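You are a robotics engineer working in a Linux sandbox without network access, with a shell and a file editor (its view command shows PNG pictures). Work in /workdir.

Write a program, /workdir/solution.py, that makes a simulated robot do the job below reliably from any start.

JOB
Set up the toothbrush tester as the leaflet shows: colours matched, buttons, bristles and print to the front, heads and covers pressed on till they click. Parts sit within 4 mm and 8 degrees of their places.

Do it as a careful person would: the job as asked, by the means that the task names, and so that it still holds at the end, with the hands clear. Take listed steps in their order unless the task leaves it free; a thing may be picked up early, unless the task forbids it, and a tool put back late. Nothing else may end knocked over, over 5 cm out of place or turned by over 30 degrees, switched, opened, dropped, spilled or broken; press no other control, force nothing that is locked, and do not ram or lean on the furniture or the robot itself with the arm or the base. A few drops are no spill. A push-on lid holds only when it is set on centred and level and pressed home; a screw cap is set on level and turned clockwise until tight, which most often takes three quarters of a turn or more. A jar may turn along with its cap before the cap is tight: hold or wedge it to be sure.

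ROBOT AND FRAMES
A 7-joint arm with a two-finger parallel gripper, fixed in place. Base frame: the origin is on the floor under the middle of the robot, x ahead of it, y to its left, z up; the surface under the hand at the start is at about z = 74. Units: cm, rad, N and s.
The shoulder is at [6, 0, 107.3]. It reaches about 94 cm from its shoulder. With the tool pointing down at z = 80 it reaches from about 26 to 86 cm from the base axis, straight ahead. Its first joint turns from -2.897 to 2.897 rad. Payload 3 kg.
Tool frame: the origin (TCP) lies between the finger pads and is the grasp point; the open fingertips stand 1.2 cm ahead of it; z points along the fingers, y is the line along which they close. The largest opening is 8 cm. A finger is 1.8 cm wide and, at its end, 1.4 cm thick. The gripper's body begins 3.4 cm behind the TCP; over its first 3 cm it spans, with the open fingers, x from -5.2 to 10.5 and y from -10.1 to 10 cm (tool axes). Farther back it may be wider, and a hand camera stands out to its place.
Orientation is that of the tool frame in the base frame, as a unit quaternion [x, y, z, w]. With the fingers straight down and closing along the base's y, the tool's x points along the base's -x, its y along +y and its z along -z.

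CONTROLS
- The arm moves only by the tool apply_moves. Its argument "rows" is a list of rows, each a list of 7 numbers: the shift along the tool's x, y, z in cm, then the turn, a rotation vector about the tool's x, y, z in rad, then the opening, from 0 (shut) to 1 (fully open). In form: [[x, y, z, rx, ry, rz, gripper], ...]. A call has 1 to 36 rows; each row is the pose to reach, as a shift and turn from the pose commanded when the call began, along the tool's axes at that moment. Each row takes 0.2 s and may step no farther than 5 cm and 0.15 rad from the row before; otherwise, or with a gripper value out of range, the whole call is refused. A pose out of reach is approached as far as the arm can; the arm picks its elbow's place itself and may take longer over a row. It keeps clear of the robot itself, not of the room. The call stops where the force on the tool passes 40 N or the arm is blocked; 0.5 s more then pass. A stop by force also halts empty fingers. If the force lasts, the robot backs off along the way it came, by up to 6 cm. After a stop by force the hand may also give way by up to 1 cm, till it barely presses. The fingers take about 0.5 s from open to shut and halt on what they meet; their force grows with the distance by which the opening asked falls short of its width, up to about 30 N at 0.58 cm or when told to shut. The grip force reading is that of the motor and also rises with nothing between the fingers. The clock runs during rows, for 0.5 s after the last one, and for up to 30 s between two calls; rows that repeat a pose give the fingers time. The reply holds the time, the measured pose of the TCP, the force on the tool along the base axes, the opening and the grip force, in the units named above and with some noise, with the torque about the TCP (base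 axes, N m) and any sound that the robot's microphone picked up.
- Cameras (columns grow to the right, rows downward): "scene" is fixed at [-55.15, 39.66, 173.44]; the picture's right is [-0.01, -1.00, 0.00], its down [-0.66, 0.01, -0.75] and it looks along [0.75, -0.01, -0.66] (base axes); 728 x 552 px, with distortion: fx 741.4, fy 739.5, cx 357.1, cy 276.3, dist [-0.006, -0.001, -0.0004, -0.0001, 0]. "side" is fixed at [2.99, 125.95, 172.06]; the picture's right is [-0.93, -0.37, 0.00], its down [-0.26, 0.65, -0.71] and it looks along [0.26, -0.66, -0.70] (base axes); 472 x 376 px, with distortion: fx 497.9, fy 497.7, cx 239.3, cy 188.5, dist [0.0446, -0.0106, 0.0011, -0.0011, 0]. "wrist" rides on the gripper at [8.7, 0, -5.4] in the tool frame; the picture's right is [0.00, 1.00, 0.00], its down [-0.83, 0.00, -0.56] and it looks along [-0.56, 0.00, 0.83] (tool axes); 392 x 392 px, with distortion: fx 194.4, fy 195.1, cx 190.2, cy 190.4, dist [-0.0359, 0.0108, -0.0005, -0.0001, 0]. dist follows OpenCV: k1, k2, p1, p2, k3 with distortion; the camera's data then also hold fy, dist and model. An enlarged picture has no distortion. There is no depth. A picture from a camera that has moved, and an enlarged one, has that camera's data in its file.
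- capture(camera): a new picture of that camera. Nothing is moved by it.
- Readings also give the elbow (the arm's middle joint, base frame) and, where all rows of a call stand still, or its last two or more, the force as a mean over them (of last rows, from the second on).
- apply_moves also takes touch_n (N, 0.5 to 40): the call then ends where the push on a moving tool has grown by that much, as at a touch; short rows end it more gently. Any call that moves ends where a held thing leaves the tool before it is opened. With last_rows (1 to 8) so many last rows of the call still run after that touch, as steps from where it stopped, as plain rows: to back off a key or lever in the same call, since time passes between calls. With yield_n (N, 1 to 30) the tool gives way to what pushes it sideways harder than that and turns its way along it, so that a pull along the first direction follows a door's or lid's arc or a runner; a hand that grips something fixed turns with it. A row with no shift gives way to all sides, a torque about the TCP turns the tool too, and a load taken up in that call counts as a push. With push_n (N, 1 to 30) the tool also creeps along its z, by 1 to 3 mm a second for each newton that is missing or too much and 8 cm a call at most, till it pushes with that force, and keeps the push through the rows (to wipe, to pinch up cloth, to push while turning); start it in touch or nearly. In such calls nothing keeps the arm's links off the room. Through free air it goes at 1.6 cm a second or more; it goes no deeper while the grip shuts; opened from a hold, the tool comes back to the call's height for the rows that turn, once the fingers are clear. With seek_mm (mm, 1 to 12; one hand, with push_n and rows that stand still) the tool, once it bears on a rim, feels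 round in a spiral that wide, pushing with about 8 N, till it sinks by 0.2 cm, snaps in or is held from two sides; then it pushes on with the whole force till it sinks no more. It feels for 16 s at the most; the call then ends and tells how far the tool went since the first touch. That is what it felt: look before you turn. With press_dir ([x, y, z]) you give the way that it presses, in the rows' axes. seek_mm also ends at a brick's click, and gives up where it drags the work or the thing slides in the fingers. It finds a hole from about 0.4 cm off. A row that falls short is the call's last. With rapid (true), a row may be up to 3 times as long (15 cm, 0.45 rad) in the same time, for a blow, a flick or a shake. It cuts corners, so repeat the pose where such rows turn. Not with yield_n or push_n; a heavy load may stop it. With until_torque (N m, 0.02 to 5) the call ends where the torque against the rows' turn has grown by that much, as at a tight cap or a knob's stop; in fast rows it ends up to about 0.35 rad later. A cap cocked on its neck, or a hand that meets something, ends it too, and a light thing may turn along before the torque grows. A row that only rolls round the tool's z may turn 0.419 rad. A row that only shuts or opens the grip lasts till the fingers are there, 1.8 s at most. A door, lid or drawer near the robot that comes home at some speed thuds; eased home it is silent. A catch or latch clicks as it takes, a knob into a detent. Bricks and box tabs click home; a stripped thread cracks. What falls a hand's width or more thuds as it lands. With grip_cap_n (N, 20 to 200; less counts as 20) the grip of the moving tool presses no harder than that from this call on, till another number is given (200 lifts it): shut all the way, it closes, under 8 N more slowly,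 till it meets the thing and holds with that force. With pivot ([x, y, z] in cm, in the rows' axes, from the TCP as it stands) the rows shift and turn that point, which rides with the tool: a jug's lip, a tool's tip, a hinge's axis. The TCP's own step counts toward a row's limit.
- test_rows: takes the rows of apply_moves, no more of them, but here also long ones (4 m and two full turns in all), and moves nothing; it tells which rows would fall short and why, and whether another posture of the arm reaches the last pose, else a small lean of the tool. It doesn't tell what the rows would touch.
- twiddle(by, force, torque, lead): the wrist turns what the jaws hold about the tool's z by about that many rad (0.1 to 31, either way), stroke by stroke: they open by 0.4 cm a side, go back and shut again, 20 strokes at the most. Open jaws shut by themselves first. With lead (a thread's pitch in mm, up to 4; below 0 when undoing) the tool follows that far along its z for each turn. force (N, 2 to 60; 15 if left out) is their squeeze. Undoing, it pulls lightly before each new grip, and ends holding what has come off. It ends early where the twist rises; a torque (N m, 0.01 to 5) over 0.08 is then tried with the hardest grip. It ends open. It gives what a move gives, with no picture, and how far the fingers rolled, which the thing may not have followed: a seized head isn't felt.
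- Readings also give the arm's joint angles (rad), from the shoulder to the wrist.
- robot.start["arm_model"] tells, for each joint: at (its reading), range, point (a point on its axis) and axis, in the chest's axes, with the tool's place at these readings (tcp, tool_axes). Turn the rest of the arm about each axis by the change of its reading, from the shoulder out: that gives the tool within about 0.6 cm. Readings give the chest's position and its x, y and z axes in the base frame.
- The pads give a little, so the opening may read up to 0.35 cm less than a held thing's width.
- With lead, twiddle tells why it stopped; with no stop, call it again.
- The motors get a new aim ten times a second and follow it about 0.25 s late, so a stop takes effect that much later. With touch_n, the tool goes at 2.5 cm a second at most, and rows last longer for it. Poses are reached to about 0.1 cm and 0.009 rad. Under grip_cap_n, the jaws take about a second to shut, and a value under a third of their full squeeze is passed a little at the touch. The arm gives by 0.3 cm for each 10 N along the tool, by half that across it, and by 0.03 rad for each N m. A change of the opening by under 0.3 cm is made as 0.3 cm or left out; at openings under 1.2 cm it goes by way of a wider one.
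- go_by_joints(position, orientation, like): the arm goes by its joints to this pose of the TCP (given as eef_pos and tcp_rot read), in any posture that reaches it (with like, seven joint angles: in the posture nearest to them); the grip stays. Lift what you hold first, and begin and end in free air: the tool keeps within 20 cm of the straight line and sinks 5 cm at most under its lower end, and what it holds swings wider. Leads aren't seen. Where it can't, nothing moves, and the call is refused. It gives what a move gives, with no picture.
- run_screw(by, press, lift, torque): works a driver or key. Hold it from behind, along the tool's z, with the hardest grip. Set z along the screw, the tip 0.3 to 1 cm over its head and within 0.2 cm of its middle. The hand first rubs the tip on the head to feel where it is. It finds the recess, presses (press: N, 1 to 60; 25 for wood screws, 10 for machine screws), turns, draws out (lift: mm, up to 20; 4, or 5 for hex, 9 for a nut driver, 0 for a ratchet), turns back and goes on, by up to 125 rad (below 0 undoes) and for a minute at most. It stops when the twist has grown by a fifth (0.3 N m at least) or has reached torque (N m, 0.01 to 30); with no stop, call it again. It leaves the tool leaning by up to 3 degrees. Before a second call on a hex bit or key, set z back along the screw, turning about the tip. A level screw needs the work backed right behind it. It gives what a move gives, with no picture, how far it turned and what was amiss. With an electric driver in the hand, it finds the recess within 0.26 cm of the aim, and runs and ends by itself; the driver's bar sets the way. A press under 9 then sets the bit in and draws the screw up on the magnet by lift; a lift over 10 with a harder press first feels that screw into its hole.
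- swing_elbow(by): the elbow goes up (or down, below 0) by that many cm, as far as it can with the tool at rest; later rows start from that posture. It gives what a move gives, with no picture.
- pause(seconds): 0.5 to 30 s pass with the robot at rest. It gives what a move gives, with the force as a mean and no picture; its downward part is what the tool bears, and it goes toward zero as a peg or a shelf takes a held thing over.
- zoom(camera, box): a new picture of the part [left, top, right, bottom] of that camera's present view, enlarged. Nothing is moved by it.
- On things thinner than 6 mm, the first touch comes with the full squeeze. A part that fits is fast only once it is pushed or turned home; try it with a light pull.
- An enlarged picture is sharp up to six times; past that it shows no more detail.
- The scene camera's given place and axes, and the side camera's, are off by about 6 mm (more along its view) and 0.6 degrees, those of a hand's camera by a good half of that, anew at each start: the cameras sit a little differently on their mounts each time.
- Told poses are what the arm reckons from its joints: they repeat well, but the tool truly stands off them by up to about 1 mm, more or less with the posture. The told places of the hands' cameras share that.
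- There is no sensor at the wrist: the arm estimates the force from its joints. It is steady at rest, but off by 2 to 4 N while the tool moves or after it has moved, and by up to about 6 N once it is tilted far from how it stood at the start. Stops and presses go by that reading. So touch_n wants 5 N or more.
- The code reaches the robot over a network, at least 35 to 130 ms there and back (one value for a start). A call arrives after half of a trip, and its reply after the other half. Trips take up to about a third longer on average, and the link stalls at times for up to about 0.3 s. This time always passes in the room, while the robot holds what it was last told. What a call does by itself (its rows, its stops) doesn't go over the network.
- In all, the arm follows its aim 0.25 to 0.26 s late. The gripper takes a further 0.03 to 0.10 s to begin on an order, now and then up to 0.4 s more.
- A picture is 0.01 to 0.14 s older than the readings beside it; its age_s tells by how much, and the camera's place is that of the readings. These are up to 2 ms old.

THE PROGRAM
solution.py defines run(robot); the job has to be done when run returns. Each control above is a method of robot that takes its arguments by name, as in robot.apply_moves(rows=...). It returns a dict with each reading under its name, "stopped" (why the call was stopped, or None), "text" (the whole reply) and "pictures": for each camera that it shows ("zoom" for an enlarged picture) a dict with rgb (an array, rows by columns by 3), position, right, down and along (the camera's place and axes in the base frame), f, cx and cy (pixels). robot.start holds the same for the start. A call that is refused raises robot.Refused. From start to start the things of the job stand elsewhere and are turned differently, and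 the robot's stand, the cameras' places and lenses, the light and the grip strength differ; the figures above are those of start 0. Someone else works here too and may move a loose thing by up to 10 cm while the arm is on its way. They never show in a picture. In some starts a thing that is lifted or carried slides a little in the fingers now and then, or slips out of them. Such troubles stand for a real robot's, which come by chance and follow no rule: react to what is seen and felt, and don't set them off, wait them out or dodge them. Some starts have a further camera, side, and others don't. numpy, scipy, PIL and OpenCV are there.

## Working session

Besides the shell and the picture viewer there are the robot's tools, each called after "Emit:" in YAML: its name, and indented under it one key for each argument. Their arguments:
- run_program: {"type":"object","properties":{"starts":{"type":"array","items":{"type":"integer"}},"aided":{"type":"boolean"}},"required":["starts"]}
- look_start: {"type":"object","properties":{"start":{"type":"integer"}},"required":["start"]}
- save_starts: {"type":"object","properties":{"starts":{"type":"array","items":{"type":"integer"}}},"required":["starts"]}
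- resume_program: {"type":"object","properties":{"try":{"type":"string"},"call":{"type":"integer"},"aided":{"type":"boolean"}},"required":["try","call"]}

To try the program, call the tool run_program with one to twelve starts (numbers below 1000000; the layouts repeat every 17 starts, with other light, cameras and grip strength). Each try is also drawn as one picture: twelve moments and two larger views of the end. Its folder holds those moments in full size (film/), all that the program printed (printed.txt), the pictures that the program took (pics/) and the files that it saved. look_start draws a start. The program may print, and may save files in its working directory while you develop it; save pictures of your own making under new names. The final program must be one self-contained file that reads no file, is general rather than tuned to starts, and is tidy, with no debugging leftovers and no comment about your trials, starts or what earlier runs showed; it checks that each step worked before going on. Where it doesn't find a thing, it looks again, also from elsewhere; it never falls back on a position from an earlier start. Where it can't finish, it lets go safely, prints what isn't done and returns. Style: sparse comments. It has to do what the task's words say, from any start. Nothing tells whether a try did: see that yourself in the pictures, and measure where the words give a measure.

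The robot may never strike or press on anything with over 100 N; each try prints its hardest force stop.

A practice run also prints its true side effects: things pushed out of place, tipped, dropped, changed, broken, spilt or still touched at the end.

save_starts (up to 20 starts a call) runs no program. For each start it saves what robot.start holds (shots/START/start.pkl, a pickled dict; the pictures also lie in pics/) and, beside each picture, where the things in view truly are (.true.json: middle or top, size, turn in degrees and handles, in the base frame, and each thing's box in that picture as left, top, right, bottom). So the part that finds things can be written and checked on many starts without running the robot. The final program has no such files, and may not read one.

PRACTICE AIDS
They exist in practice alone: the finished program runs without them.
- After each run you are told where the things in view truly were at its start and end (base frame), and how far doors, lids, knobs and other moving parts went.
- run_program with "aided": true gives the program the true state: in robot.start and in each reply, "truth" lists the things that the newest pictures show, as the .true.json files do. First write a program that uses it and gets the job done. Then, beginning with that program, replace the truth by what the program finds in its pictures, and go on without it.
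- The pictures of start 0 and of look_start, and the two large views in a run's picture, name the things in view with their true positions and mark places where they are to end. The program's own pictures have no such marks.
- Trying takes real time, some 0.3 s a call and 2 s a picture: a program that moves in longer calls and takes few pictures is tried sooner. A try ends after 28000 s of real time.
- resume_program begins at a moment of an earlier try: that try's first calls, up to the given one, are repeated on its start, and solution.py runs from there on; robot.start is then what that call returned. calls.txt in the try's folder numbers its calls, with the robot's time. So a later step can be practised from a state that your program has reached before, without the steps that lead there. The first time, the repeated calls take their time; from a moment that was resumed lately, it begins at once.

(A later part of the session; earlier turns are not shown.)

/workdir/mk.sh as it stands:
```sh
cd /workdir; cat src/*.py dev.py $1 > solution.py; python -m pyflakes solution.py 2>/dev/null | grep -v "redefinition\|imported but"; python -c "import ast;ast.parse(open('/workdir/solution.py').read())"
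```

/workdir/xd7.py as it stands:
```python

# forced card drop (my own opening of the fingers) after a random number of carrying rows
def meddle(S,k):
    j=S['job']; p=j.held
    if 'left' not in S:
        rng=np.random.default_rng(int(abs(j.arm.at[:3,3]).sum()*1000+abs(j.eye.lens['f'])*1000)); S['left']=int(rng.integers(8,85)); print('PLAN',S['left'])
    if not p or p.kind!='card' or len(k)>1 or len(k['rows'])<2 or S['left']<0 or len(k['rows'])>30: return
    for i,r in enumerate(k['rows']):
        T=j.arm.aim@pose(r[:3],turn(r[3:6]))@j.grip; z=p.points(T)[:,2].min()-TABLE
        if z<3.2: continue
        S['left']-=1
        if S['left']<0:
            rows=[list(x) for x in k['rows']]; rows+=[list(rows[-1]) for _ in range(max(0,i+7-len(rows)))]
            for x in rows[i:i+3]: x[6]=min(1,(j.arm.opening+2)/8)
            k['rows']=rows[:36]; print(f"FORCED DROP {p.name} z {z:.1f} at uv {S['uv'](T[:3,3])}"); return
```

```bash
cd /workdir && cat dev.py; cat lg.sh; ls runs | tail -20
```

```text
# ---- development harness
import sys, pickle, traceback, time as _time
_run=run
def _tt(tr):
    KIND={'brush cradle':('cradle','white'),'back card':('card','sky'),'tester plinth':('plinth','blue'),'leaflet':('leaflet','white')}
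    out=[]
    for t in tr:
        n=t['name']; w=n.split(); kind,ink=KIND.get(n) or ((n,'grey') if 'holder' in n else (w[-1],w[0])); out.append((kind,ink,t))
    return out
def run(robot):
    global fit
    sys.stdout=open('out.txt','w',buffering=1); np.set_printoptions(precision=2,suppress=True,linewidth=200)
    S=dict(grip0=np.eye(4),truth=[],n=0,t=0,views=[],fits=[],last={},q=[])
    def uv(p):
        T=S['job'].plinth.T; return None if T is None else apply(inverse(T),p).round(1)
    S['uv']=uv
    class R:
        start=robot.start; Refused=robot.Refused
        def __getattr__(self,name):
            f=getattr(robot,name)
            def g(**k):
                if name=='apply_moves' and 'job' in S and globals().get('meddle'): meddle(S,k)
                r=f(**k); S['n']+=1; S['t']=r.get('time_s',S['t']); S['text']=r.get('text','') if name=='apply_moves' else S.get('text','')
                if 'joint angles' in r and name!='zoom': S['q'].append((S['n'],r['joint angles'],r['eef_pos'],r['tcp_rot']))
                if r.get('truth'):
                    S['truth']=_tt(r['truth'])
                    for kind,ink,t in S['truth']:
                        if kind=='cradle': continue
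                        o=S['last'].get(t['name']); S['last'][t['name']]=t
                        if o and 'job' in S and not (S['job'].held and (S['job'].held.kind,S['job'].held.ink)==(kind,ink)) and norm(np.array(o['centre'])-t['centre'])>0.8: print(f"   !! {t['name']} {o['centre']} {o['yaw']} -> {t['centre']} {t['yaw']} tilt {t['tilt']} uv {uv(t['centre'])}")
                if name=='apply_moves' and (r['stopped'] or r.get('heard')): print(f"   [{S['n']}] {({a:b for a,b in k.items() if a not in ('rows','press_dir')})} uv {uv(r['eef_pos'])} F {r['force']} op {r['opening']} {str(r['stopped'])[8:].split(';')[0].replace('the force on the tool changed by as much as was asked','TOUCH')} {r.get('heard','')}")
                return r
            return g
    z0=Eye.zoom
    def zoom(self,*a,**k):
        v=z0(self,*a,**k); v.id=len(S['views']); v.truth=S['truth']; v.call=S['n']
        S['views'].append(dict(rgb=v.rgb.astype(np.uint8),f=v.f,cx=v.centre[0],cy=v.centre[1],tool=v.tool,at=self.arm.at.copy(),camera=v.camera,opening=self.arm.opening,truth=S['truth'],call=S['n'])); return v
    Eye.zoom=zoom
    f0=fit
    def fit(views,thing,T,slack,reach,others=(),frame=None):
        r=f0(views,thing,T,slack,reach,others,frame)
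        S['fits'].append(dict(views=[v.id for v in views],kind=thing.kind,ink=thing.ink,T0=T,T=r.T,share=r.share,slack=slack,reach=reach,frame=frame,others=[(o.kind,o.ink,o.T) for o in others if o is not thing and o.kind!='fingers']))
        return r
    def err(thing,T=None):
        T=thing.T if T is None else T
        if T is None: return 'None'
        c=[t for k,i,t in S['truth'] if (k,i)==(thing.kind,thing.ink)]
        m=apply(T,(thing.shape.vertices.min(0)+thing.shape.vertices.max(0))/2)
        if not c: return f'{m}'
        t=min(c,key=lambda t:norm(t['centre']-m)); per={'cradle':np.pi,'cover':np.pi/2}.get(thing.kind,2*np.pi)
        return f"err {m-t['centre']} yaw {np.degrees(wrap(yaw_of(T)-np.radians(t['yaw']),per)):.1f} tilt {np.degrees(angle(T[:3,2],Z)):.1f}/{t['tilt']}"
    def bad(thing):
        c=[t for k,i,t in S['truth'] if (k,i)==(thing.kind,thing.ink)]
        return c and min(norm((t['centre']-thing.middle())[:2]) for t in c)>0.6
    def trace(cls,name,after=None,before=None):
        f=getattr(cls,name)
        def g(self,*a,**k):
            if before: print(before(self,*a))
            n=len(S['fits']); r=f(self,*a,**k)
            if after: print(after(self,r,*a),'share %.2f v%s'%(max([x['share'] for x in S['fits'][n:]]),S['fits'][-1]['views'][-1]) if len(S['fits'])>n else '')
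            return r
        setattr(cls,name,g)
    trace(Table,'take_stock',lambda s,r,*a:'  stock '+'; '.join(f'{t.name} {err(t)}' for t in [*s.holders.values(),*s.parts] if not t.done and (t.T is None or bad(t))))
    trace(Job,'sight',lambda s,r,t,*a:f'  sight {t.name} {r} {err(t)}')
    trace(Job,'sight_held',lambda s,r:f"  held {r} op {s.arm.opening} slip {(s.grip@S['grip0'])[:3,3]} {np.degrees(rotvec(s.grip@S['grip0']))} {err(s.held)}")
    def took(s,r,p,*a):
        S['grip0']=g=inverse(s.grip); return f'  grasp {g[:3,3]} yaw {np.degrees(twist_of(g)):.0f} lean {angle(g[:3,2],-Z):.2f} opening {s.arm.opening}'
    trace(Job,'take',took,lambda s,p,*a:f"TAKE {p.name} call {S['n']} t {S['t']}")
    for nm in ('mount','mount_card','set_down','regrip','press_top','drag','free','straighten','slide','scoop'): trace(Job,nm,None,lambda s,p,*a,nm=nm:f"{nm.upper()} {p.name} call {S['n']} t {S['t']}")
    trace(Job,'push',lambda s,r,*a:f'  push {r} F {s.arm.force} short {s.short_of(s.held) if s.held else 0:.2f}')
    trace(Job,'examine',lambda s,r,p:f'  examined {err(p)} up {p.T[2,:3]} uv {uv(p.middle())}')
    trace(Job,'confirm',lambda s,r,p,*a:f'  {"CONFIRMED" if p.done else "UNSEATED"} {p.name} {err(p)}')
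    trace(Eye,'calibrate',lambda s,r,*a:f'  calibrate {r:.2f} {s.mount[:3,3]-CAMERA[:3,3]} {np.degrees(rotvec(inverse(CAMERA)@s.mount))} {err(a[1])}')
    trace(Job,'survey',None,lambda s:f"SURVEY call {S['n']}")
    th0=Arm.through
    def through(self,st,*a,**k):
        r=th0(self,st,*a,**k)
        if not r:
            o=inverse(self.at)@st[-1]; 'left the tool' in S['text'] or print('  !! fell short',S['n'],o[:3,3],rotvec(o),'q',self.joints,'model',self.solve(st[-1]),S['text'][-120:].replace('\n',' '))
        return r
    Arm.through=through
    tk0=Job.lift
    def lift(self,p,g):
        a=self.arm; m=a.solve(a.at); Sf=self.planner.surfaces(p); c,rad=a.limbs(a.joints); gap=(cdist(c,Sf).min(1)-rad).min()
        dev=-1 if m is None else norm(c-a.limbs(m)[0])[:4].max()
        if gap<3.5 or not 0<=dev<1.2: print(f'  limbs gap {gap:.1f} dev {dev:.1f} q {a.joints}')
        tk0(self,p,g); S['grip0']=inverse(self.grip)
    Job.lift=lift
    at0=Job.attempt
    def attempt(self,step,*a):
        def w(*a):
            try: step(*a)
            except (ValueError,cv2.error,robot.Refused): traceback.print_exc(file=sys.stdout); raise
        return at0(self,w,*a)
    Job.attempt=attempt
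    i0=Job.__init__
    def init(self,r): S['job']=self; i0(self,r)
    Job.__init__=init
    try: (globals().get('experiment') or _run)(R())
    except Exception: traceback.print_exc(file=sys.stdout)
    if 'job' not in S: sys.stdout.close(); sys.stdout=sys.__stdout__; print(open('out.txt').read()); return
    j=S['job']; print('END calls',S['n'],'t',S['t'],'done',sum(p.done for p in j.table.parts))
    pickle.dump(S['q'],open('q.pkl','wb'))
    pickle.dump((S['views'],S['fits'],j.eye.mount),open('log.pkl','wb'))
    sys.stdout.close(); sys.stdout=sys.__stdout__
# short log of a run
for d in runs/$1*; do echo "== $d"; grep -v "^  sight.*True\|^  held True\|^  short\|^  grasp\|^  stock  \|TOUCH\|snap$\|^  push True\|^MOUNT \|^TAKE\|^  CONFIRMED\|^  calibrate\|^  limbs gap [1-9][0-9]\|^  limbs gap [4-9]\|examined err.*tilt 0\.[0-9].0 \|^REGRIP\|^MOUNT_CARD\|^SET_DOWN card\|is set up" $d/out.txt | cut -c1-${2:-170} | head -${3:-25}; done
038_start354
039_start400
039_start401
039_start402
039_start403
039_start404
039_start405
039_start406
039_start407
040_start408
040_start409
040_start410
040_start411
040_start412
040_start413
040_start414
040_start415
041_start412
042_start412
043_start412
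```

```bash
cd /workdir && sed -i 's/rng.integers(8,85)/rng.integers(12,45)/' xd7.py && sh mk.sh xd7.py && cp -r src src_old15 && wc -l solution.py
```

```text
2255 solution.py
```

Emit:
run_program:
  starts: [416,417,418,419,420,421]
  aided: true

```text
start 416: the program ran to its end; ended at 1116 s after 592 calls; force stops 0; side effects: none; picture: runs/044_start416/film.png
truly, at the start (base frame, cm): brush cradle middle [28.8, 40.4, 75.6], turned -111.0 degrees; teal toothbrush handle middle [22.8, 66.7, 82.0], turned -24.0 degrees; brush cradle middle [7.1, 66.7, 75.6], turned 52.0 degrees; pink toothbrush handle middle [28.5, 64.2, 82.0], turned -24.0 degrees; brush cradle middle [33.2, 84.0, 75.6], turned -123.0 degrees; black toothbrush handle middle [17.1, 69.2, 82.0], turned -24.0 degrees; back card middle [67.2, 30.0, 81.4], turned -63.0 degrees; teal brush head middle [57.4, 22.9, 78.7], turned -37.0 degrees; teal head cover middle [40.5, 19.5, 75.0], turned -27.0 degrees; pink brush head middle [48.7, 29.5, 78.7], turned -37.0 degrees; pink head cover middle [46.5, 12.7, 75.0], turned -163.0 degrees; black brush head middle [53.1, 26.2, 78.7], turned -37.0 degrees; black head cover middle [43.9, 24.7, 75.0], turned -67.0 degrees; head holder middle [53.1, 26.3, 75.3], turned -37.0 degrees; tester plinth middle [39.9, 47.0, 75.5], turned -45.0 degrees; poster holder middle [67.2, 30.0, 75.3], turned -63.0 degrees
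truly, at the end (base frame, cm): brush cradle middle [33.6, 51.8, 77.9], turned -45.0 degrees; teal toothbrush handle middle [33.6, 51.8, 85.9], turned -45.0 degrees; brush cradle middle [44.7, 40.7, 77.9], turned -45.0 degrees; pink toothbrush handle middle [39.1, 46.2, 85.9], turned -45.0 degrees; brush cradle middle [39.1, 46.2, 77.9], turned -45.0 degrees; black toothbrush handle middle [44.7, 40.7, 85.9], turned -45.0 degrees; back card middle [43.0, 50.1, 82.2], turned -45.0 degrees; teal brush head middle [33.5, 51.7, 95.0], turned -45.0 degrees; teal head cover middle [33.4, 51.5, 97.6], turned -44.0 degrees; pink brush head middle [39.0, 46.2, 95.0], turned -45.0 degrees; pink head cover middle [38.9, 46.0, 97.6], turned -136.0 degrees; black brush head middle [44.6, 40.6, 95.0], turned -45.0 degrees; black head cover middle [44.5, 40.5, 97.6], turned -45.0 degrees; head holder middle [53.1, 26.3, 75.3], turned -37.0 degrees; poster holder middle [67.2, 30.0, 75.3], turned -63.0 degrees

start 417: the program ran to its end; ended at 925 s after 527 calls; force stops 0; side effects: none; picture: runs/044_start417/film.png
truly, at the start (base frame, cm): brush cradle middle [58.2, 2.1, 75.6], turned -127.0 degrees; teal toothbrush handle middle [52.7, -15.4, 82.0], turned -119.0 degrees; brush cradle middle [36.6, -14.7, 75.6], turned 108.0 degrees; pink toothbrush handle middle [49.7, -20.9, 82.0], turned -119.0 degrees; brush cradle middle [64.8, -29.3, 75.6], turned 52.0 degrees; black toothbrush handle middle [55.7, -10.0, 82.0], turned -119.0 degrees; back card middle [31.5, -63.3, 81.4], turned -137.0 degrees; teal brush head middle [15.5, -61.4, 78.7], turned -126.0 degrees; teal head cover middle [18.0, -36.9, 75.0], turned -104.0 degrees; pink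 brush head middle [22.0, -52.5, 78.7], turned -126.0 degrees; pink head cover middle [15.4, -47.5, 75.0], turned 25.0 degrees; black brush head middle [18.7, -57.0, 78.7], turned -126.0 degrees; black head cover middle [18.6, -28.4, 75.0], turned -13.0 degrees; handle holder middle [52.7, -15.4, 75.7], turned -119.0 degrees; tester plinth middle [36.4, -36.4, 75.5], turned -135.0 degrees
truly, at the end (base frame, cm): brush cradle middle [30.1, -41.1, 77.9], turned -135.0 degrees; teal toothbrush handle middle [41.0, -30.0, 85.9], turned -135.0 degrees; brush cradle middle [35.6, -35.6, 77.9], turned 45.0 degrees; pink toothbrush handle middle [35.6, -35.5, 85.9], turned -135.0 degrees; brush cradle middle [41.0, -30.0, 77.9], turned 45.0 degrees; black toothbrush handle middle [30.1, -41.1, 85.9], turned -135.0 degrees; back card middle [39.7, -39.8, 82.2], turned -135.0 degrees; teal brush head middle [40.9, -30.0, 95.0], turned -135.0 degrees; teal head cover middle [40.8, -29.8, 97.6], turned -135.0 degrees; pink brush head middle [35.5, -35.5, 95.0], turned -134.0 degrees; pink head cover middle [35.4, -35.3, 97.6], turned 136.0 degrees; black brush head middle [30.0, -41.0, 95.0], turned -135.0 degrees; black head cover middle [29.9, -40.9, 97.6], turned 45.0 degrees; head holder middle [18.9, -57.0, 75.3], turned -126.0 degrees; poster holder middle [31.5, -63.3, 75.3], turned -137.0 degrees

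start 418: the program ran to its end; ended at 671 s after 408 calls; force stops 0; side effects: none; picture: runs/044_start418/film.png
truly, at the start (base frame, cm): brush cradle middle [11.2, 62.0, 75.6], turned -68.0 degrees; teal toothbrush handle middle [17.5, 72.3, 82.0], turned -39.0 degrees; brush cradle middle [-3.7, 70.5, 75.6], turned 47.0 degrees; pink toothbrush handle middle [22.3, 68.4, 82.0], turned -39.0 degrees; brush cradle middle [20.1, 47.1, 75.6], turned 154.0 degrees; black toothbrush handle middle [12.6, 76.2, 82.0], turned -39.0 degrees; back card middle [61.7, 38.8, 81.4], turned -45.0 degrees; teal brush head middle [57.2, 27.9, 78.7], turned -42.0 degrees; teal head cover middle [43.0, 31.5, 75.0], turned -55.0 degrees; pink brush head middle [49.0, 35.2, 78.7], turned -42.0 degrees; pink head cover middle [51.3, 18.6, 75.0], turned -13.0 degrees; black brush head middle [53.1, 31.5, 78.7], turned -42.0 degrees; black head cover middle [38.3, 28.4, 75.0], turned 107.0 degrees; handle holder middle [17.5, 72.3, 75.7], turned -39.0 degrees; tester plinth middle [36.4, 50.6, 75.5], turned -45.0 degrees
truly, at the end (base frame, cm): brush cradle middle [35.6, 49.7, 77.9], turned -45.0 degrees; teal toothbrush handle middle [30.1, 55.3, 85.9], turned -45.0 degrees; brush cradle middle [41.1, 44.2, 77.9], turned -45.0 degrees; pink toothbrush handle middle [35.6, 49.8, 85.9], turned -45.0 degrees; brush cradle middle [30.1, 55.3, 77.9], turned 135.0 degrees; black toothbrush handle middle [41.1, 44.2, 85.9], turned -45.0 degrees; back card middle [39.5, 53.6, 82.2], turned -45.0 degrees; teal brush head middle [30.0, 55.2, 95.0], turned -45.0 degrees; teal head cover middle [29.9, 55.1, 97.6], turned -135.0 degrees; pink brush head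 middle [35.5, 49.7, 95.0], turned -45.0 degrees; pink head cover middle [35.4, 49.6, 97.6], turned -45.0 degrees; black brush head middle [41.0, 44.1, 95.0], turned -45.0 degrees; black head cover middle [40.9, 44.0, 97.6], turned 135.0 degrees; head holder middle [53.1, 31.6, 75.3], turned -42.0 degrees; poster holder middle [61.7, 38.7, 75.3], turned -45.0 degrees

start 419: the program ran to its end; ended at 728 s after 429 calls; force stops 0; side effects: none; picture: runs/044_start419/film.png
truly, at the start (base frame, cm): brush cradle middle [4.9, 63.4, 75.6], turned -144.0 degrees; teal toothbrush handle middle [28.7, 66.2, 82.0], turned -15.0 degrees; brush cradle middle [35.8, 25.1, 75.6], turned 39.0 degrees; pink toothbrush handle middle [34.7, 64.6, 82.0], turned -15.0 degrees; brush cradle middle [16.1, 58.6, 75.6], turned 137.0 degrees; black toothbrush handle middle [22.7, 67.7, 82.0], turned -15.0 degrees; back card middle [70.7, 28.4, 81.4], turned -41.0 degrees; teal brush head middle [64.4, 14.6, 78.7], turned -53.0 degrees; teal head cover middle [51.3, 12.9, 75.0], turned -109.0 degrees; pink brush head middle [57.7, 23.4, 78.7], turned -53.0 degrees; pink head cover middle [54.9, 6.9, 75.0], turned -59.0 degrees; black brush head middle [61.1, 19.0, 78.7], turned -53.0 degrees; black head cover middle [50.8, 26.8, 75.0], turned -77.0 degrees; handle holder middle [28.7, 66.2, 75.7], turned -15.0 degrees
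truly, at the end (base frame, cm): brush cradle middle [44.6, 33.6, 77.9], turned 135.0 degrees; teal toothbrush handle middle [33.6, 44.7, 85.9], turned -45.0 degrees; brush cradle middle [33.6, 44.7, 77.9], turned 135.0 degrees; pink toothbrush handle middle [39.1, 39.2, 85.9], turned -45.0 degrees; brush cradle middle [39.1, 39.2, 77.9], turned 135.0 degrees; black toothbrush handle middle [44.6, 33.7, 85.9], turned -45.0 degrees; back card middle [43.3, 43.3, 82.2], turned -45.0 degrees; teal brush head middle [33.5, 44.6, 95.0], turned -45.0 degrees; teal head cover middle [33.3, 44.5, 97.6], turned -134.0 degrees; pink brush head middle [39.0, 39.1, 95.0], turned -45.0 degrees; pink head cover middle [38.9, 39.0, 97.6], turned -45.0 degrees; black brush head middle [44.6, 33.6, 95.0], turned -45.0 degrees; black head cover middle [44.4, 33.4, 97.6], turned 45.0 degrees; head holder middle [61.2, 19.1, 75.3], turned -53.0 degrees; poster holder middle [70.7, 28.4, 75.3], turned -41.0 degrees

start 420: the program ran to its end; ended at 1074 s after 602 calls; force stops 0; side effects: none; picture: runs/044_start420/film.png
truly, at the start (base frame, cm): brush cradle middle [8.6, 60.2, 75.6], turned -11.0 degrees; teal toothbrush handle middle [24.9, 52.3, 82.0], turned -34.0 degrees; brush cradle middle [22.6, 41.5, 75.6], turned -147.0 degrees; pink toothbrush handle middle [30.0, 48.9, 82.0], turned -34.0 degrees; brush cradle middle [33.7, 22.7, 75.6], turned 13.0 degrees; black toothbrush handle middle [19.7, 55.8, 82.0], turned -34.0 degrees; back card middle [72.0, 18.5, 81.4], turned -33.0 degrees; teal brush head middle [64.4, 7.9, 78.7], turned -56.0 degrees; teal head cover middle [53.4, 5.5, 75.0], turned -33.0 degrees; pink brush head middle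 [58.3, 17.0, 78.7], turned -56.0 degrees; pink head cover middle [45.2, 10.1, 75.0], turned -9.0 degrees; black brush head middle [61.4, 12.4, 78.7], turned -56.0 degrees; black head cover middle [52.4, 22.3, 75.0], turned -22.0 degrees; tester plinth middle [43.5, 36.4, 75.5], turned -45.0 degrees; handle holder middle [24.9, 52.3, 75.7], turned -34.0 degrees; head holder middle [61.5, 12.5, 75.3], turned -56.0 degrees
truly, at the end (base frame, cm): brush cradle middle [48.2, 30.1, 77.9], turned -45.0 degrees; teal toothbrush handle middle [37.1, 41.1, 85.9], turned -45.0 degrees; brush cradle middle [37.2, 41.1, 77.9], turned -45.0 degrees; pink toothbrush handle middle [42.7, 35.5, 85.9], turned -45.0 degrees; brush cradle middle [42.7, 35.6, 77.9], turned -45.0 degrees; black toothbrush handle middle [48.2, 30.1, 85.9], turned -45.0 degrees; back card middle [46.9, 39.9, 82.2], turned -45.0 degrees; teal brush head middle [37.1, 41.0, 95.0], turned -45.0 degrees; teal head cover middle [36.9, 40.9, 97.6], turned -45.0 degrees; pink brush head middle [42.6, 35.5, 95.0], turned -45.0 degrees; pink head cover middle [42.5, 35.3, 97.6], turned 45.0 degrees; black brush head middle [48.1, 30.0, 95.0], turned -45.0 degrees; black head cover middle [48.0, 29.9, 97.6], turned 135.0 degrees; head holder middle [61.4, 12.5, 75.3], turned -56.0 degrees; poster holder middle [72.0, 18.5, 75.3], turned -33.0 degrees

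start 421: the program ran to its end; ended at 977 s after 546 calls; force stops 0; side effects: none; picture: runs/044_start421/film.png
truly, at the start (base frame, cm): brush cradle middle [18.6, 55.3, 75.6], turned -180.0 degrees; teal toothbrush handle middle [41.3, 63.8, 82.0], turned -45.0 degrees; brush cradle middle [18.3, 65.6, 75.6], turned -47.0 degrees; pink toothbrush handle middle [45.7, 59.4, 82.0], turned -45.0 degrees; brush cradle middle [56.9, 53.8, 75.6], turned -109.0 degrees; black toothbrush handle middle [36.9, 68.2, 82.0], turned -45.0 degrees; back card middle [81.7, 27.2, 81.4], turned -73.0 degrees; teal brush head middle [72.4, 16.7, 78.7], turned -49.0 degrees; teal head cover middle [54.0, 12.2, 75.0], turned -79.0 degrees; pink brush head middle [65.1, 25.0, 78.7], turned -49.0 degrees; pink head cover middle [64.2, 2.7, 75.0], turned -16.0 degrees; black brush head middle [68.7, 20.9, 78.7], turned -49.0 degrees; black head cover middle [56.2, 24.3, 75.0], turned -25.0 degrees; tester plinth middle [54.1, 40.0, 75.5], turned -45.0 degrees; head holder middle [68.8, 20.9, 75.3], turned -49.0 degrees
truly, at the end (base frame, cm): brush cradle middle [53.3, 39.1, 77.9], turned -45.0 degrees; teal toothbrush handle middle [47.8, 44.7, 85.9], turned -45.0 degrees; brush cradle middle [58.8, 33.6, 77.9], turned -45.0 degrees; pink toothbrush handle middle [53.3, 39.2, 85.9], turned -45.0 degrees; brush cradle middle [47.8, 44.7, 77.9], turned 135.0 degrees; black toothbrush handle middle [58.8, 33.6, 85.9], turned -45.0 degrees; back card middle [57.5, 43.3, 82.2], turned -45.0 degrees; teal brush head middle [47.7, 44.6, 95.0], turned -46.0 degrees; teal head cover middle [47.5, 44.5, 97.6], turned -46.0 degrees; pink brush head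 middle [53.2, 39.1, 95.0], turned -45.0 degrees; pink head cover middle [53.1, 38.9, 97.6], turned -45.0 degrees; black brush head middle [58.7, 33.5, 95.0], turned -44.0 degrees; black head cover middle [58.6, 33.4, 97.6], turned -45.0 degrees; head holder middle [68.8, 20.9, 75.3], turned -49.0 degrees; poster holder middle [79.1, 26.4, 75.3], turned -73.0 degrees
```

```bash
cd /workdir && sh lg.sh 044 170 30; for d in runs/044*; do tail -2 $d/out.txt; done
```

```text
== runs/044_start416
PLAN 16
FREE cradle call 65 t 117.9
SET_DOWN teal handle call 71 t 159.7
SET_DOWN pink handle call 85 t 186.4
SET_DOWN black handle call 99 t 215.2
  limbs gap 2.9 dev 0.2 q [ 1.25  1.4   0.02  0.76 -0.36  0.47 -2.62]
FORCED DROP card z 8.9 at uv [ 1.8  4.8 10.1]
the card slipped out
SURVEY call 448
  stock card None share 1.00 v123
  stock card err [ 0.95 -0.13 -0.74] yaw -180.0 tilt 34.4/20 share 1.00 v127
  examined err [ 0.51  0.2  -1.16] yaw -0.2 tilt 24.7/20 up [0.04 0.42 0.91] uv [3.3 3.2 8.4] share 0.65 v130
  sight card False err [ 0.51  0.2  -1.16] yaw -0.2 tilt 24.7/20 share 0.42 v131
  examined err [ 0.34  0.28 -1.07] yaw -0.2 tilt 24.4/20 up [0.1  0.4  0.91] uv [3.1 3.1 8.5] share 0.73 v134
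  sight card False err [ 0.34  0.28 -1.07] yaw -0.2 tilt 24.4/20 share 0.18 v135
  examined err [ 0.29  0.23 -0.94] yaw -0.3 tilt 24.4/20 up [0.13 0.39 0.91] uv [3.1 3.  8.7] share 0.64 v138
  sight card False err [ 0.29  0.23 -0.94] yaw -0.3 tilt 24.4/20 share 0.19 v139
  examined err [ 0.05 -0.1   0.04] yaw -0.3 tilt 20.2/20 up [0.   0.34 0.94] uv [3.2 2.6 9.6] share 0.99 v142
  held False op 0.31 slip [ 0.01  0.02 -0.01] [0.02 0.01 0.06] err [ 0.05 -0.06  0.08] yaw -0.1 tilt 19.9/20 share 0.78 v144
there is no way to set the card down
SURVEY call 530
SURVEY call 574
END calls 592 t 1116.1 done 13
== runs/044_start417
PLAN 22
  stock pink cover err [0.59 0.49 0.05] yaw 19.8 tilt 0.0/0 share 1.00 v5
   [315] {} uv [22.7 -9.9 10.4] F [2.4, -0.1, 3.5] op 0.0 in row 26: the held thing left the tool thud
the pink cover slipped out
SURVEY call 315
  examined err [-0.05  0.02  0.06] yaw 0.3 tilt 89.5/90 up [0.   1.   0.01] uv [21.5 -7.8  0.9] share 0.96 v95
SET_DOWN pink cover call 353 t 606.4
  examined err [-0.08  0.02  0.06] yaw 0.3 tilt 89.8/90 up [0. 1. 0.] uv [ 23.9 -12.    0.9] share 0.92 v101
SET_DOWN pink cover call 378 t 653.2
FORCED DROP card z 5.0 at uv [ 20.5 -10.1  13.2]
  held False op 0.3 slip [-0.   -0.03 -0.02] [ 0.03 -0.   -0.22] err [-0.01  0.02 -0.  ] yaw 0.1 tilt 0.1/0 share 0.87 v128
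SURVEY call 507
END calls 527 t 925.1 done 13
== runs/044_start418
PLAN 29
SURVEY call 393
END calls 408 t 671.0 done 13
== runs/044_start419
PLAN 27
  limbs gap 2.9 dev 0.3 q [0.4  0.55 0.09 2.22 1.1  0.5  0.79]
FORCED DROP card z 4.8 at uv [ 20.4 -10.1  13. ]
SURVEY call 411
END calls 429 t 727.7 done 13
== runs/044_start420
PLAN 31
  limbs gap 2.1 dev 0.2 q [ 0.5   0.53 -0.01  2.26  1.72  0.32  0.78]
FORCED DROP card z 6.0 at uv [ 24.  -12.    6.1]
the card slipped out
SURVEY call 378
  stock card err [-0.05 -0.72 -0.81] yaw -5.0 tilt 90.0/75 share 0.97 v107
  examined err [ 0.06 -0.06  0.06] yaw -0.4 tilt 75.4/75 up [ 0.   -0.97  0.25] uv [26.2 -6.9  2.1] share 1.00 v110
FREE card call 407 t 699.0
SCOOP card call 407 t 699.0
  held False op 0.24 slip [-8.98 -0.02  0.35] [ 83.36   0.04 159.52] err [-0.03  0.4   0.6 ] yaw 0.5 tilt 23.6/24 share 0.66 v111
   !! back card [71.6, -9.4, 80.1] 19.0 -> [71.3, -8.6, 74.1] 19.0 tilt 90 uv [ 51.5 -12.3   0.2]
the card had to be slid, and wants a new look
SURVEY call 422
  examined err [ 0.03 -0.08 -0.09] yaw 0.5 tilt 89.9/90 up [-0. -1.  0.] uv [ 51.5 -12.3   0.1] share 0.90 v119
FREE card call 451 t 791.8
SLIDE card call 451 t 791.8
   !! back card [71.3, -8.6, 74.1] 19.0 -> [70.9, -9.9, 74.1] 29.0 tilt 90 uv [ 52.1 -13.5   0.2]
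   !! back card [70.9, -9.9, 74.1] 29.0 -> [69.3, -11.3, 74.1] 44.0 tilt 90 uv [ 51.9 -15.6   0.2]
   !! back card [69.3, -11.3, 74.1] 44.0 -> [67.9, -12.8, 74.1] 59.0 tilt 90 uv [ 52.  -17.7   0.2]
   !! back card [67.9, -12.8, 74.1] 59.0 -> [66.4, -14.2, 74.1] 74.0 tilt 90 uv [ 51.9 -19.7   0.2]
the card had to be slid, and wants a new look
SURVEY call 461
  stock card err [ 0.83 -0.1   0.06] yaw -179.0 tilt 90.0/90 share 1.00 v124
the card is not where it seemed to be
SURVEY call 492
  stock card err [ 0.68 -0.14  0.06] yaw -179.0 tilt 90.0/90 share 1.00 v132
  examined err [ 0.06 -0.03 -0.16] yaw 0.4 tilt 88.3/90 up [-0.   -1.    0.03] uv [ 52.  -19.8   0.1] share 0.94 v135
  !! fell short 532 [-8.49 41.11  1.75] [ 0.08  1.26 -2.18] q [-0.55 -0.86  0.69  2.71  1.65  0.56 -1.55] model [ 1.29  0.31  0.    1.63 -1.02  1.87 -1.02] s z of: [0.175
the arm was stopped on its way
SURVEY call 532
== runs/044_start421
PLAN 21
  sight cradle False err [ 5.47  5.06 -0.  ] yaw -1.1 tilt 0.0/0 share 0.04 v28
the cradle is not where it seemed to be
SURVEY call 100
   [338] {} uv [ -0.  -10.4  14.1] F [0.6, -0.9, 1.3] op 0.0 in row 4: the held thing left the tool 
the pink cover slipped out
SURVEY call 338
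  examined err [ 0.01 -0.02  0.06] yaw 0.2 tilt 89.7/90 up [-0.01  1.    0.01] uv [ -2.9 -10.5   0.9] share 0.95 v103
SET_DOWN pink cover call 372 t 657.7
  examined err [-0.02 -0.03  0.05] yaw -0.0 tilt 89.9/90 up [-0.01  1.    0.  ] uv [-24.  -11.9   0.9] share 0.97 v109
SET_DOWN pink cover call 398 t 710.4
   !! poster holder [81.8, 27.2, 75.3] -73.0 -> [79.9, 26.6, 75.4] -74.0 tilt 1 uv [27.7  8.7  1.4]
  held False op 0.31 slip [-0.01  0.01 -0.  ] [ 0.1  -0.03  0.18] err [0.01 0.07 0.14] yaw 0.2 tilt 1.0/1 share 0.90 v133
FORCED DROP card z 4.8 at uv [ 20.4 -10.2  13. ]
  held False op 0.31 slip [-0.03  0.   -0.05] [-0.   -0.01  0.02] err [ 0.02 -0.04  0.06] yaw 0.0 tilt 0.2/0 share 0.88 v135
SURVEY call 527
END calls 546 t 977.0 done 13
the tester is set up
END calls 592 t 1116.1 done 13
the tester is set up
END calls 527 t 925.1 done 13
the tester is set up
END calls 408 t 671.0 done 13
the tester is set up
END calls 429 t 727.7 done 13
the tester is set up
END calls 601 t 1073.6 done 13
the tester is set up
END calls 546 t 977.0 done 13
```

```bash
cd /workdir && sed -n '/SURVEY call 492/,$p' runs/044_start420/out.txt | cut -c1-260; sed -n '525,545p' runs/044_start420/calls.txt | cut -c1-260
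```

```text
SURVEY call 492
  stock card err [ 0.68 -0.14  0.06] yaw -179.0 tilt 90.0/90 share 1.00 v132
TAKE card call 513 t 910.5
  examined err [ 0.06 -0.03 -0.16] yaw 0.4 tilt 88.3/90 up [-0.   -1.    0.03] uv [ 52.  -19.8   0.1] share 0.94 v135
  grasp [-9.01  0.   12.99] yaw 0 lean 1.08 opening 0.32 share 0.94 v135
  held True op 0.32 slip [ 0.1  -0.03 -0.08] [ 0.25  0.33 -0.22] err [-0.16 -0.02 -0.17] yaw 0.6 tilt 88.6/88 share 0.90 v136
MOUNT_CARD card call 530 t 949.0
  !! fell short 532 [-8.49 41.11  1.75] [ 0.08  1.26 -2.18] q [-0.55 -0.86  0.69  2.71  1.65  0.56 -1.55] model [ 1.29  0.31  0.    1.63 -1.02  1.87 -1.02] s z of: [0.175, 0.0] chest position: [0.0, 0.01, 107.28] chest axes: [[1.0, 0.0, 0.0], [0.0, 1.0, 0.0], 
the arm was stopped on its way
SURVEY call 532
  !! fell short 533 [-2.32 -0.43 -1.42] [-0. -0. -0.] q [-0.55 -0.87  0.68  2.71  1.64  0.56 -1.54] model [ 0.27 -0.7   0.    2.77  0.83  0.06 -1.03] s z of: [0.349, 0.0] chest position: [0.0, 0.01, 107.28] chest axes: [[1.0, 0.0, 0.0], [0.0, 1.0, 0.0], [0.0, 
  !! fell short 534 [-7.85 -1.3   0.12] [-0.    1.04  0.32] q [-0.55 -0.87  0.68  2.71  1.64  0.56 -1.54] model [ 0.16 -0.22  0.    1.88  0.    1.48  0.02] s z of: [0.349, 0.0] chest position: [0.0, 0.01, 107.28] chest axes: [[1.0, 0.0, 0.0], [0.0, 1.0, 0.0], 
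the arm was stopped on its way
  !! fell short 535 [-5.72 -1.04 -3.46] [0. 0. 0.] q [-0.55 -0.87  0.68  2.71  1.64  0.56 -1.54] model [ 0.21 -0.75  0.    2.72  0.59  0.16 -0.82] s z of: [0.349, 0.0] chest position: [0.0, 0.01, 107.28] chest axes: [[1.0, 0.0, 0.0], [0.0, 1.0, 0.0], [0.0, 0.0
Traceback (most recent call last):
  File "solution.py", line 2227, in w
    try: step(*a)
         ~~~~^^^^
  File "solution.py", line 2194, in g
    n=len(S['fits']); r=f(self,*a,**k)
                        ~^^^^^^^^^^^^^
  File "solution.py", line 1622, in survey
    self.withdraw()
    ~~~~~~~~~~~~~^^
  File "solution.py", line 1528, in withdraw
    arm.by_joints(plain, arm.solve(plain))
    ~~~~~~~~~~~~~^^^^^^^^^^^^^^^^^^^^^^^^^
  File "solution.py", line 921, in by_joints
    stopped = self.read(self.robot.go_by_joints(position=T[:3, 3].tolist(), like=like.tolist(),
                        ~~~~~~~~~~~~~~~~~~~~~~~^^^^^^^^^^^^^^^^^^^^^^^^^^^^^^^^^^^^^^^^^^^^^^^^
  File "solution.py", line 2158, in g
    r=f(**k); S['n']+=1; S['t']=r.get('time_s',S['t']); S['text']=r.get('text','') if name=='apply_moves' else S.get('text','')
Refused: it found no way there; nothing moved
it found no way there; nothing moved
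  held True op 0.32 slip [ 0.18 -0.04  0.05] [-0.23  0.33  0.04] err [-0.01 -0.06  0.01] yaw -0.2 tilt 119.7/120 share 1.00 v137
MOUNT_CARD card call 536 t 962.1
  !! fell short 537 [-8.44 41.27  1.57] [ 0.08  1.25 -2.19] q [-0.55 -0.87  0.68  2.71  1.64  0.56 -1.54] model [ 1.29  0.3   0.    1.63 -1.02  1.86 -1.03] s z of: [0.349, 0.0] chest position: [0.0, 0.01, 107.28] chest axes: [[1.0, 0.0, 0.0], [0.0, 1.0, 0.0], 
the arm was stopped on its way
SURVEY call 537
  !! fell short 538 [-2.54 -0.46 -1.53] [0. 0. 0.] q [-0.55 -0.87  0.68  2.71  1.64  0.56 -1.54] model [ 0.26 -0.71  0.    2.77  0.8   0.06 -1.  ] s z of: [0.349, 0.0] chest position: [0.0, 0.01, 107.28] chest axes: [[1.0, 0.0, 0.0], [0.0, 1.0, 0.0], [0.0, 0.0
  !! fell short 539 [-7.85 -1.3   0.12] [-0.    1.04  0.32] q [-0.55 -0.87  0.68  2.71  1.64  0.56 -1.54] model [ 0.16 -0.22  0.    1.88  0.    1.48  0.02] s z of: [0.349, 0.0] chest position: [0.0, 0.01, 107.28] chest axes: [[1.0, 0.0, 0.0], [0.0, 1.0, 0.0], 
the arm was stopped on its way
  !! fell short 540 [-5.72 -1.04 -3.46] [0. 0. 0.] q [-0.55 -0.87  0.68  2.71  1.64  0.56 -1.54] model [ 0.21 -0.75  0.    2.72  0.59  0.16 -0.82] s z of: [0.349, 0.0] chest position: [0.0, 0.01, 107.28] chest axes: [[1.0, 0.0, 0.0], [0.0, 1.0, 0.0], [0.0, 0.0
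  stock  share 1.00 v141
  held True op 0.32 slip [ 0.2  -0.04  0.07] [-0.13  0.36 -0.04] err [ 0.04  0.03 -0.03] yaw 0.1 tilt 49.6/50 share 1.00 v142
MOUNT_CARD card call 558 t 995.7
  held True op 0.32 slip [ 0.18 -0.04  0.05] [-0.26  0.33  0.05] err [-0.05  0.07 -0.08] yaw 0.0 tilt 7.2/7 share 1.00 v143
  sight plinth True err [0.04 0.05 0.08] yaw 0.1 tilt 0.0/0 share 0.99 v144
  held True op 0.32 slip [ 0.21 -0.04  0.04] [-0.07  0.42 -0.06] err [0.   0.08 0.02] yaw 0.1 tilt 7.7/8 share 1.00 v145
  sight plinth True err [0.07 0.06 0.1 ] yaw 0.1 tilt 0.0/0 share 0.97 v146
   [573] {'touch_n': 7} uv [-9.4  4.5 14.1] F [2.2, 0.6, 0.6] op 0.32 in row 11: TOUCH 
  CONFIRMED card err [ 0.01 -0.06 -0.11] yaw 0.1 tilt 2.4/2 share 0.99 v149
SURVEY call 582
  stock  share 1.00 v154
the tester is set up
END calls 601 t 1073.6 done 13
525 940.8 s apply_moves
526 941.8 s apply_moves
527 944.8 s apply_moves
528 946.6 s apply_moves
529 949.0 s apply_moves
530 949.0 s zoom
531 959.0 s apply_moves
532 959.8 s apply_moves
533 960.5 s apply_moves
534 961.3 s apply_moves
535 962.1 s apply_moves
536 962.3 s zoom
537 963.5 s apply_moves
538 964.3 s apply_moves
539 965.1 s apply_moves
540 965.9 s apply_moves
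541 969.2 s go_by_joints
542 975.1 s apply_moves
543 976.4 s go_by_joints
544 977.8 s go_by_joints
545 979.8 s apply_moves
```

```bash
cd /workdir && sed -n '/FORCED DROP/,$p' runs/044_start416/out.txt | cut -c1-220
```

```text
FORCED DROP card z 8.9 at uv [ 1.8  4.8 10.1]
the card slipped out
SURVEY call 448
  stock card None share 1.00 v123
  stock card err [ 0.95 -0.13 -0.74] yaw -180.0 tilt 34.4/20 share 1.00 v127
TAKE card call 478 t 871.8
  examined err [ 0.51  0.2  -1.16] yaw -0.2 tilt 24.7/20 up [0.04 0.42 0.91] uv [3.3 3.2 8.4] share 0.65 v130
  sight card False err [ 0.51  0.2  -1.16] yaw -0.2 tilt 24.7/20 share 0.42 v131
  examined err [ 0.34  0.28 -1.07] yaw -0.2 tilt 24.4/20 up [0.1  0.4  0.91] uv [3.1 3.1 8.5] share 0.73 v134
  sight card False err [ 0.34  0.28 -1.07] yaw -0.2 tilt 24.4/20 share 0.18 v135
  examined err [ 0.29  0.23 -0.94] yaw -0.3 tilt 24.4/20 up [0.13 0.39 0.91] uv [3.1 3.  8.7] share 0.64 v138
  sight card False err [ 0.29  0.23 -0.94] yaw -0.3 tilt 24.4/20 share 0.19 v139
  examined err [ 0.05 -0.1   0.04] yaw -0.3 tilt 20.2/20 up [0.   0.34 0.94] uv [3.2 2.6 9.6] share 0.99 v142
  sight card True err [ 0.01 -0.14  0.03] yaw -0.3 tilt 20.2/20 share 0.96 v143
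  grasp [ 9.02  0.   13.04] yaw 0 lean 0.97 opening 0.31 share 0.99 v143
  held False op 0.31 slip [ 0.01  0.02 -0.01] [0.02 0.01 0.06] err [ 0.05 -0.06  0.08] yaw -0.1 tilt 19.9/20 share 0.78 v144
SET_DOWN card call 530 t 998.5
there is no way to set the card down
SURVEY call 530
  stock  share 1.00 v148
  held True op 0.31 slip [0.01 0.02 0.  ] [ 0.01 -0.    0.07] err [ 0.13  0.02 -0.08] yaw 0.1 tilt 66.6/67 share 1.00 v149
MOUNT_CARD card call 550 t 1037.7
  held True op 0.31 slip [0.02 0.02 0.01] [-0.07  0.01  0.17] err [ 0.03 -0.03  0.06] yaw -0.1 tilt 7.5/7 share 0.98 v150
  sight plinth True err [ 0.05 -0.08  0.08] yaw -0.3 tilt 0.0/0 share 1.00 v151
  held True op 0.31 slip [0.02 0.02 0.01] [-0.04  0.02  0.12] err [ 0.03 -0.01  0.02] yaw -0.0 tilt 7.6/7 share 0.99 v152
  sight plinth True err [ 0.04 -0.01  0.06] yaw -0.2 tilt 0.0/0 share 0.97 v153
   [565] {'touch_n': 7} uv [ 9.2  4.6 14.4] F [0.0, 1.2, 2.8] op 0.31 in row 12: TOUCH 
  CONFIRMED card err [ 0.08 -0.1   0.01] yaw -0.0 tilt 2.2/2 share 0.99 v156
SURVEY call 574
  stock  share 0.99 v161
the tester is set up
END calls 592 t 1116.1 done 13
```

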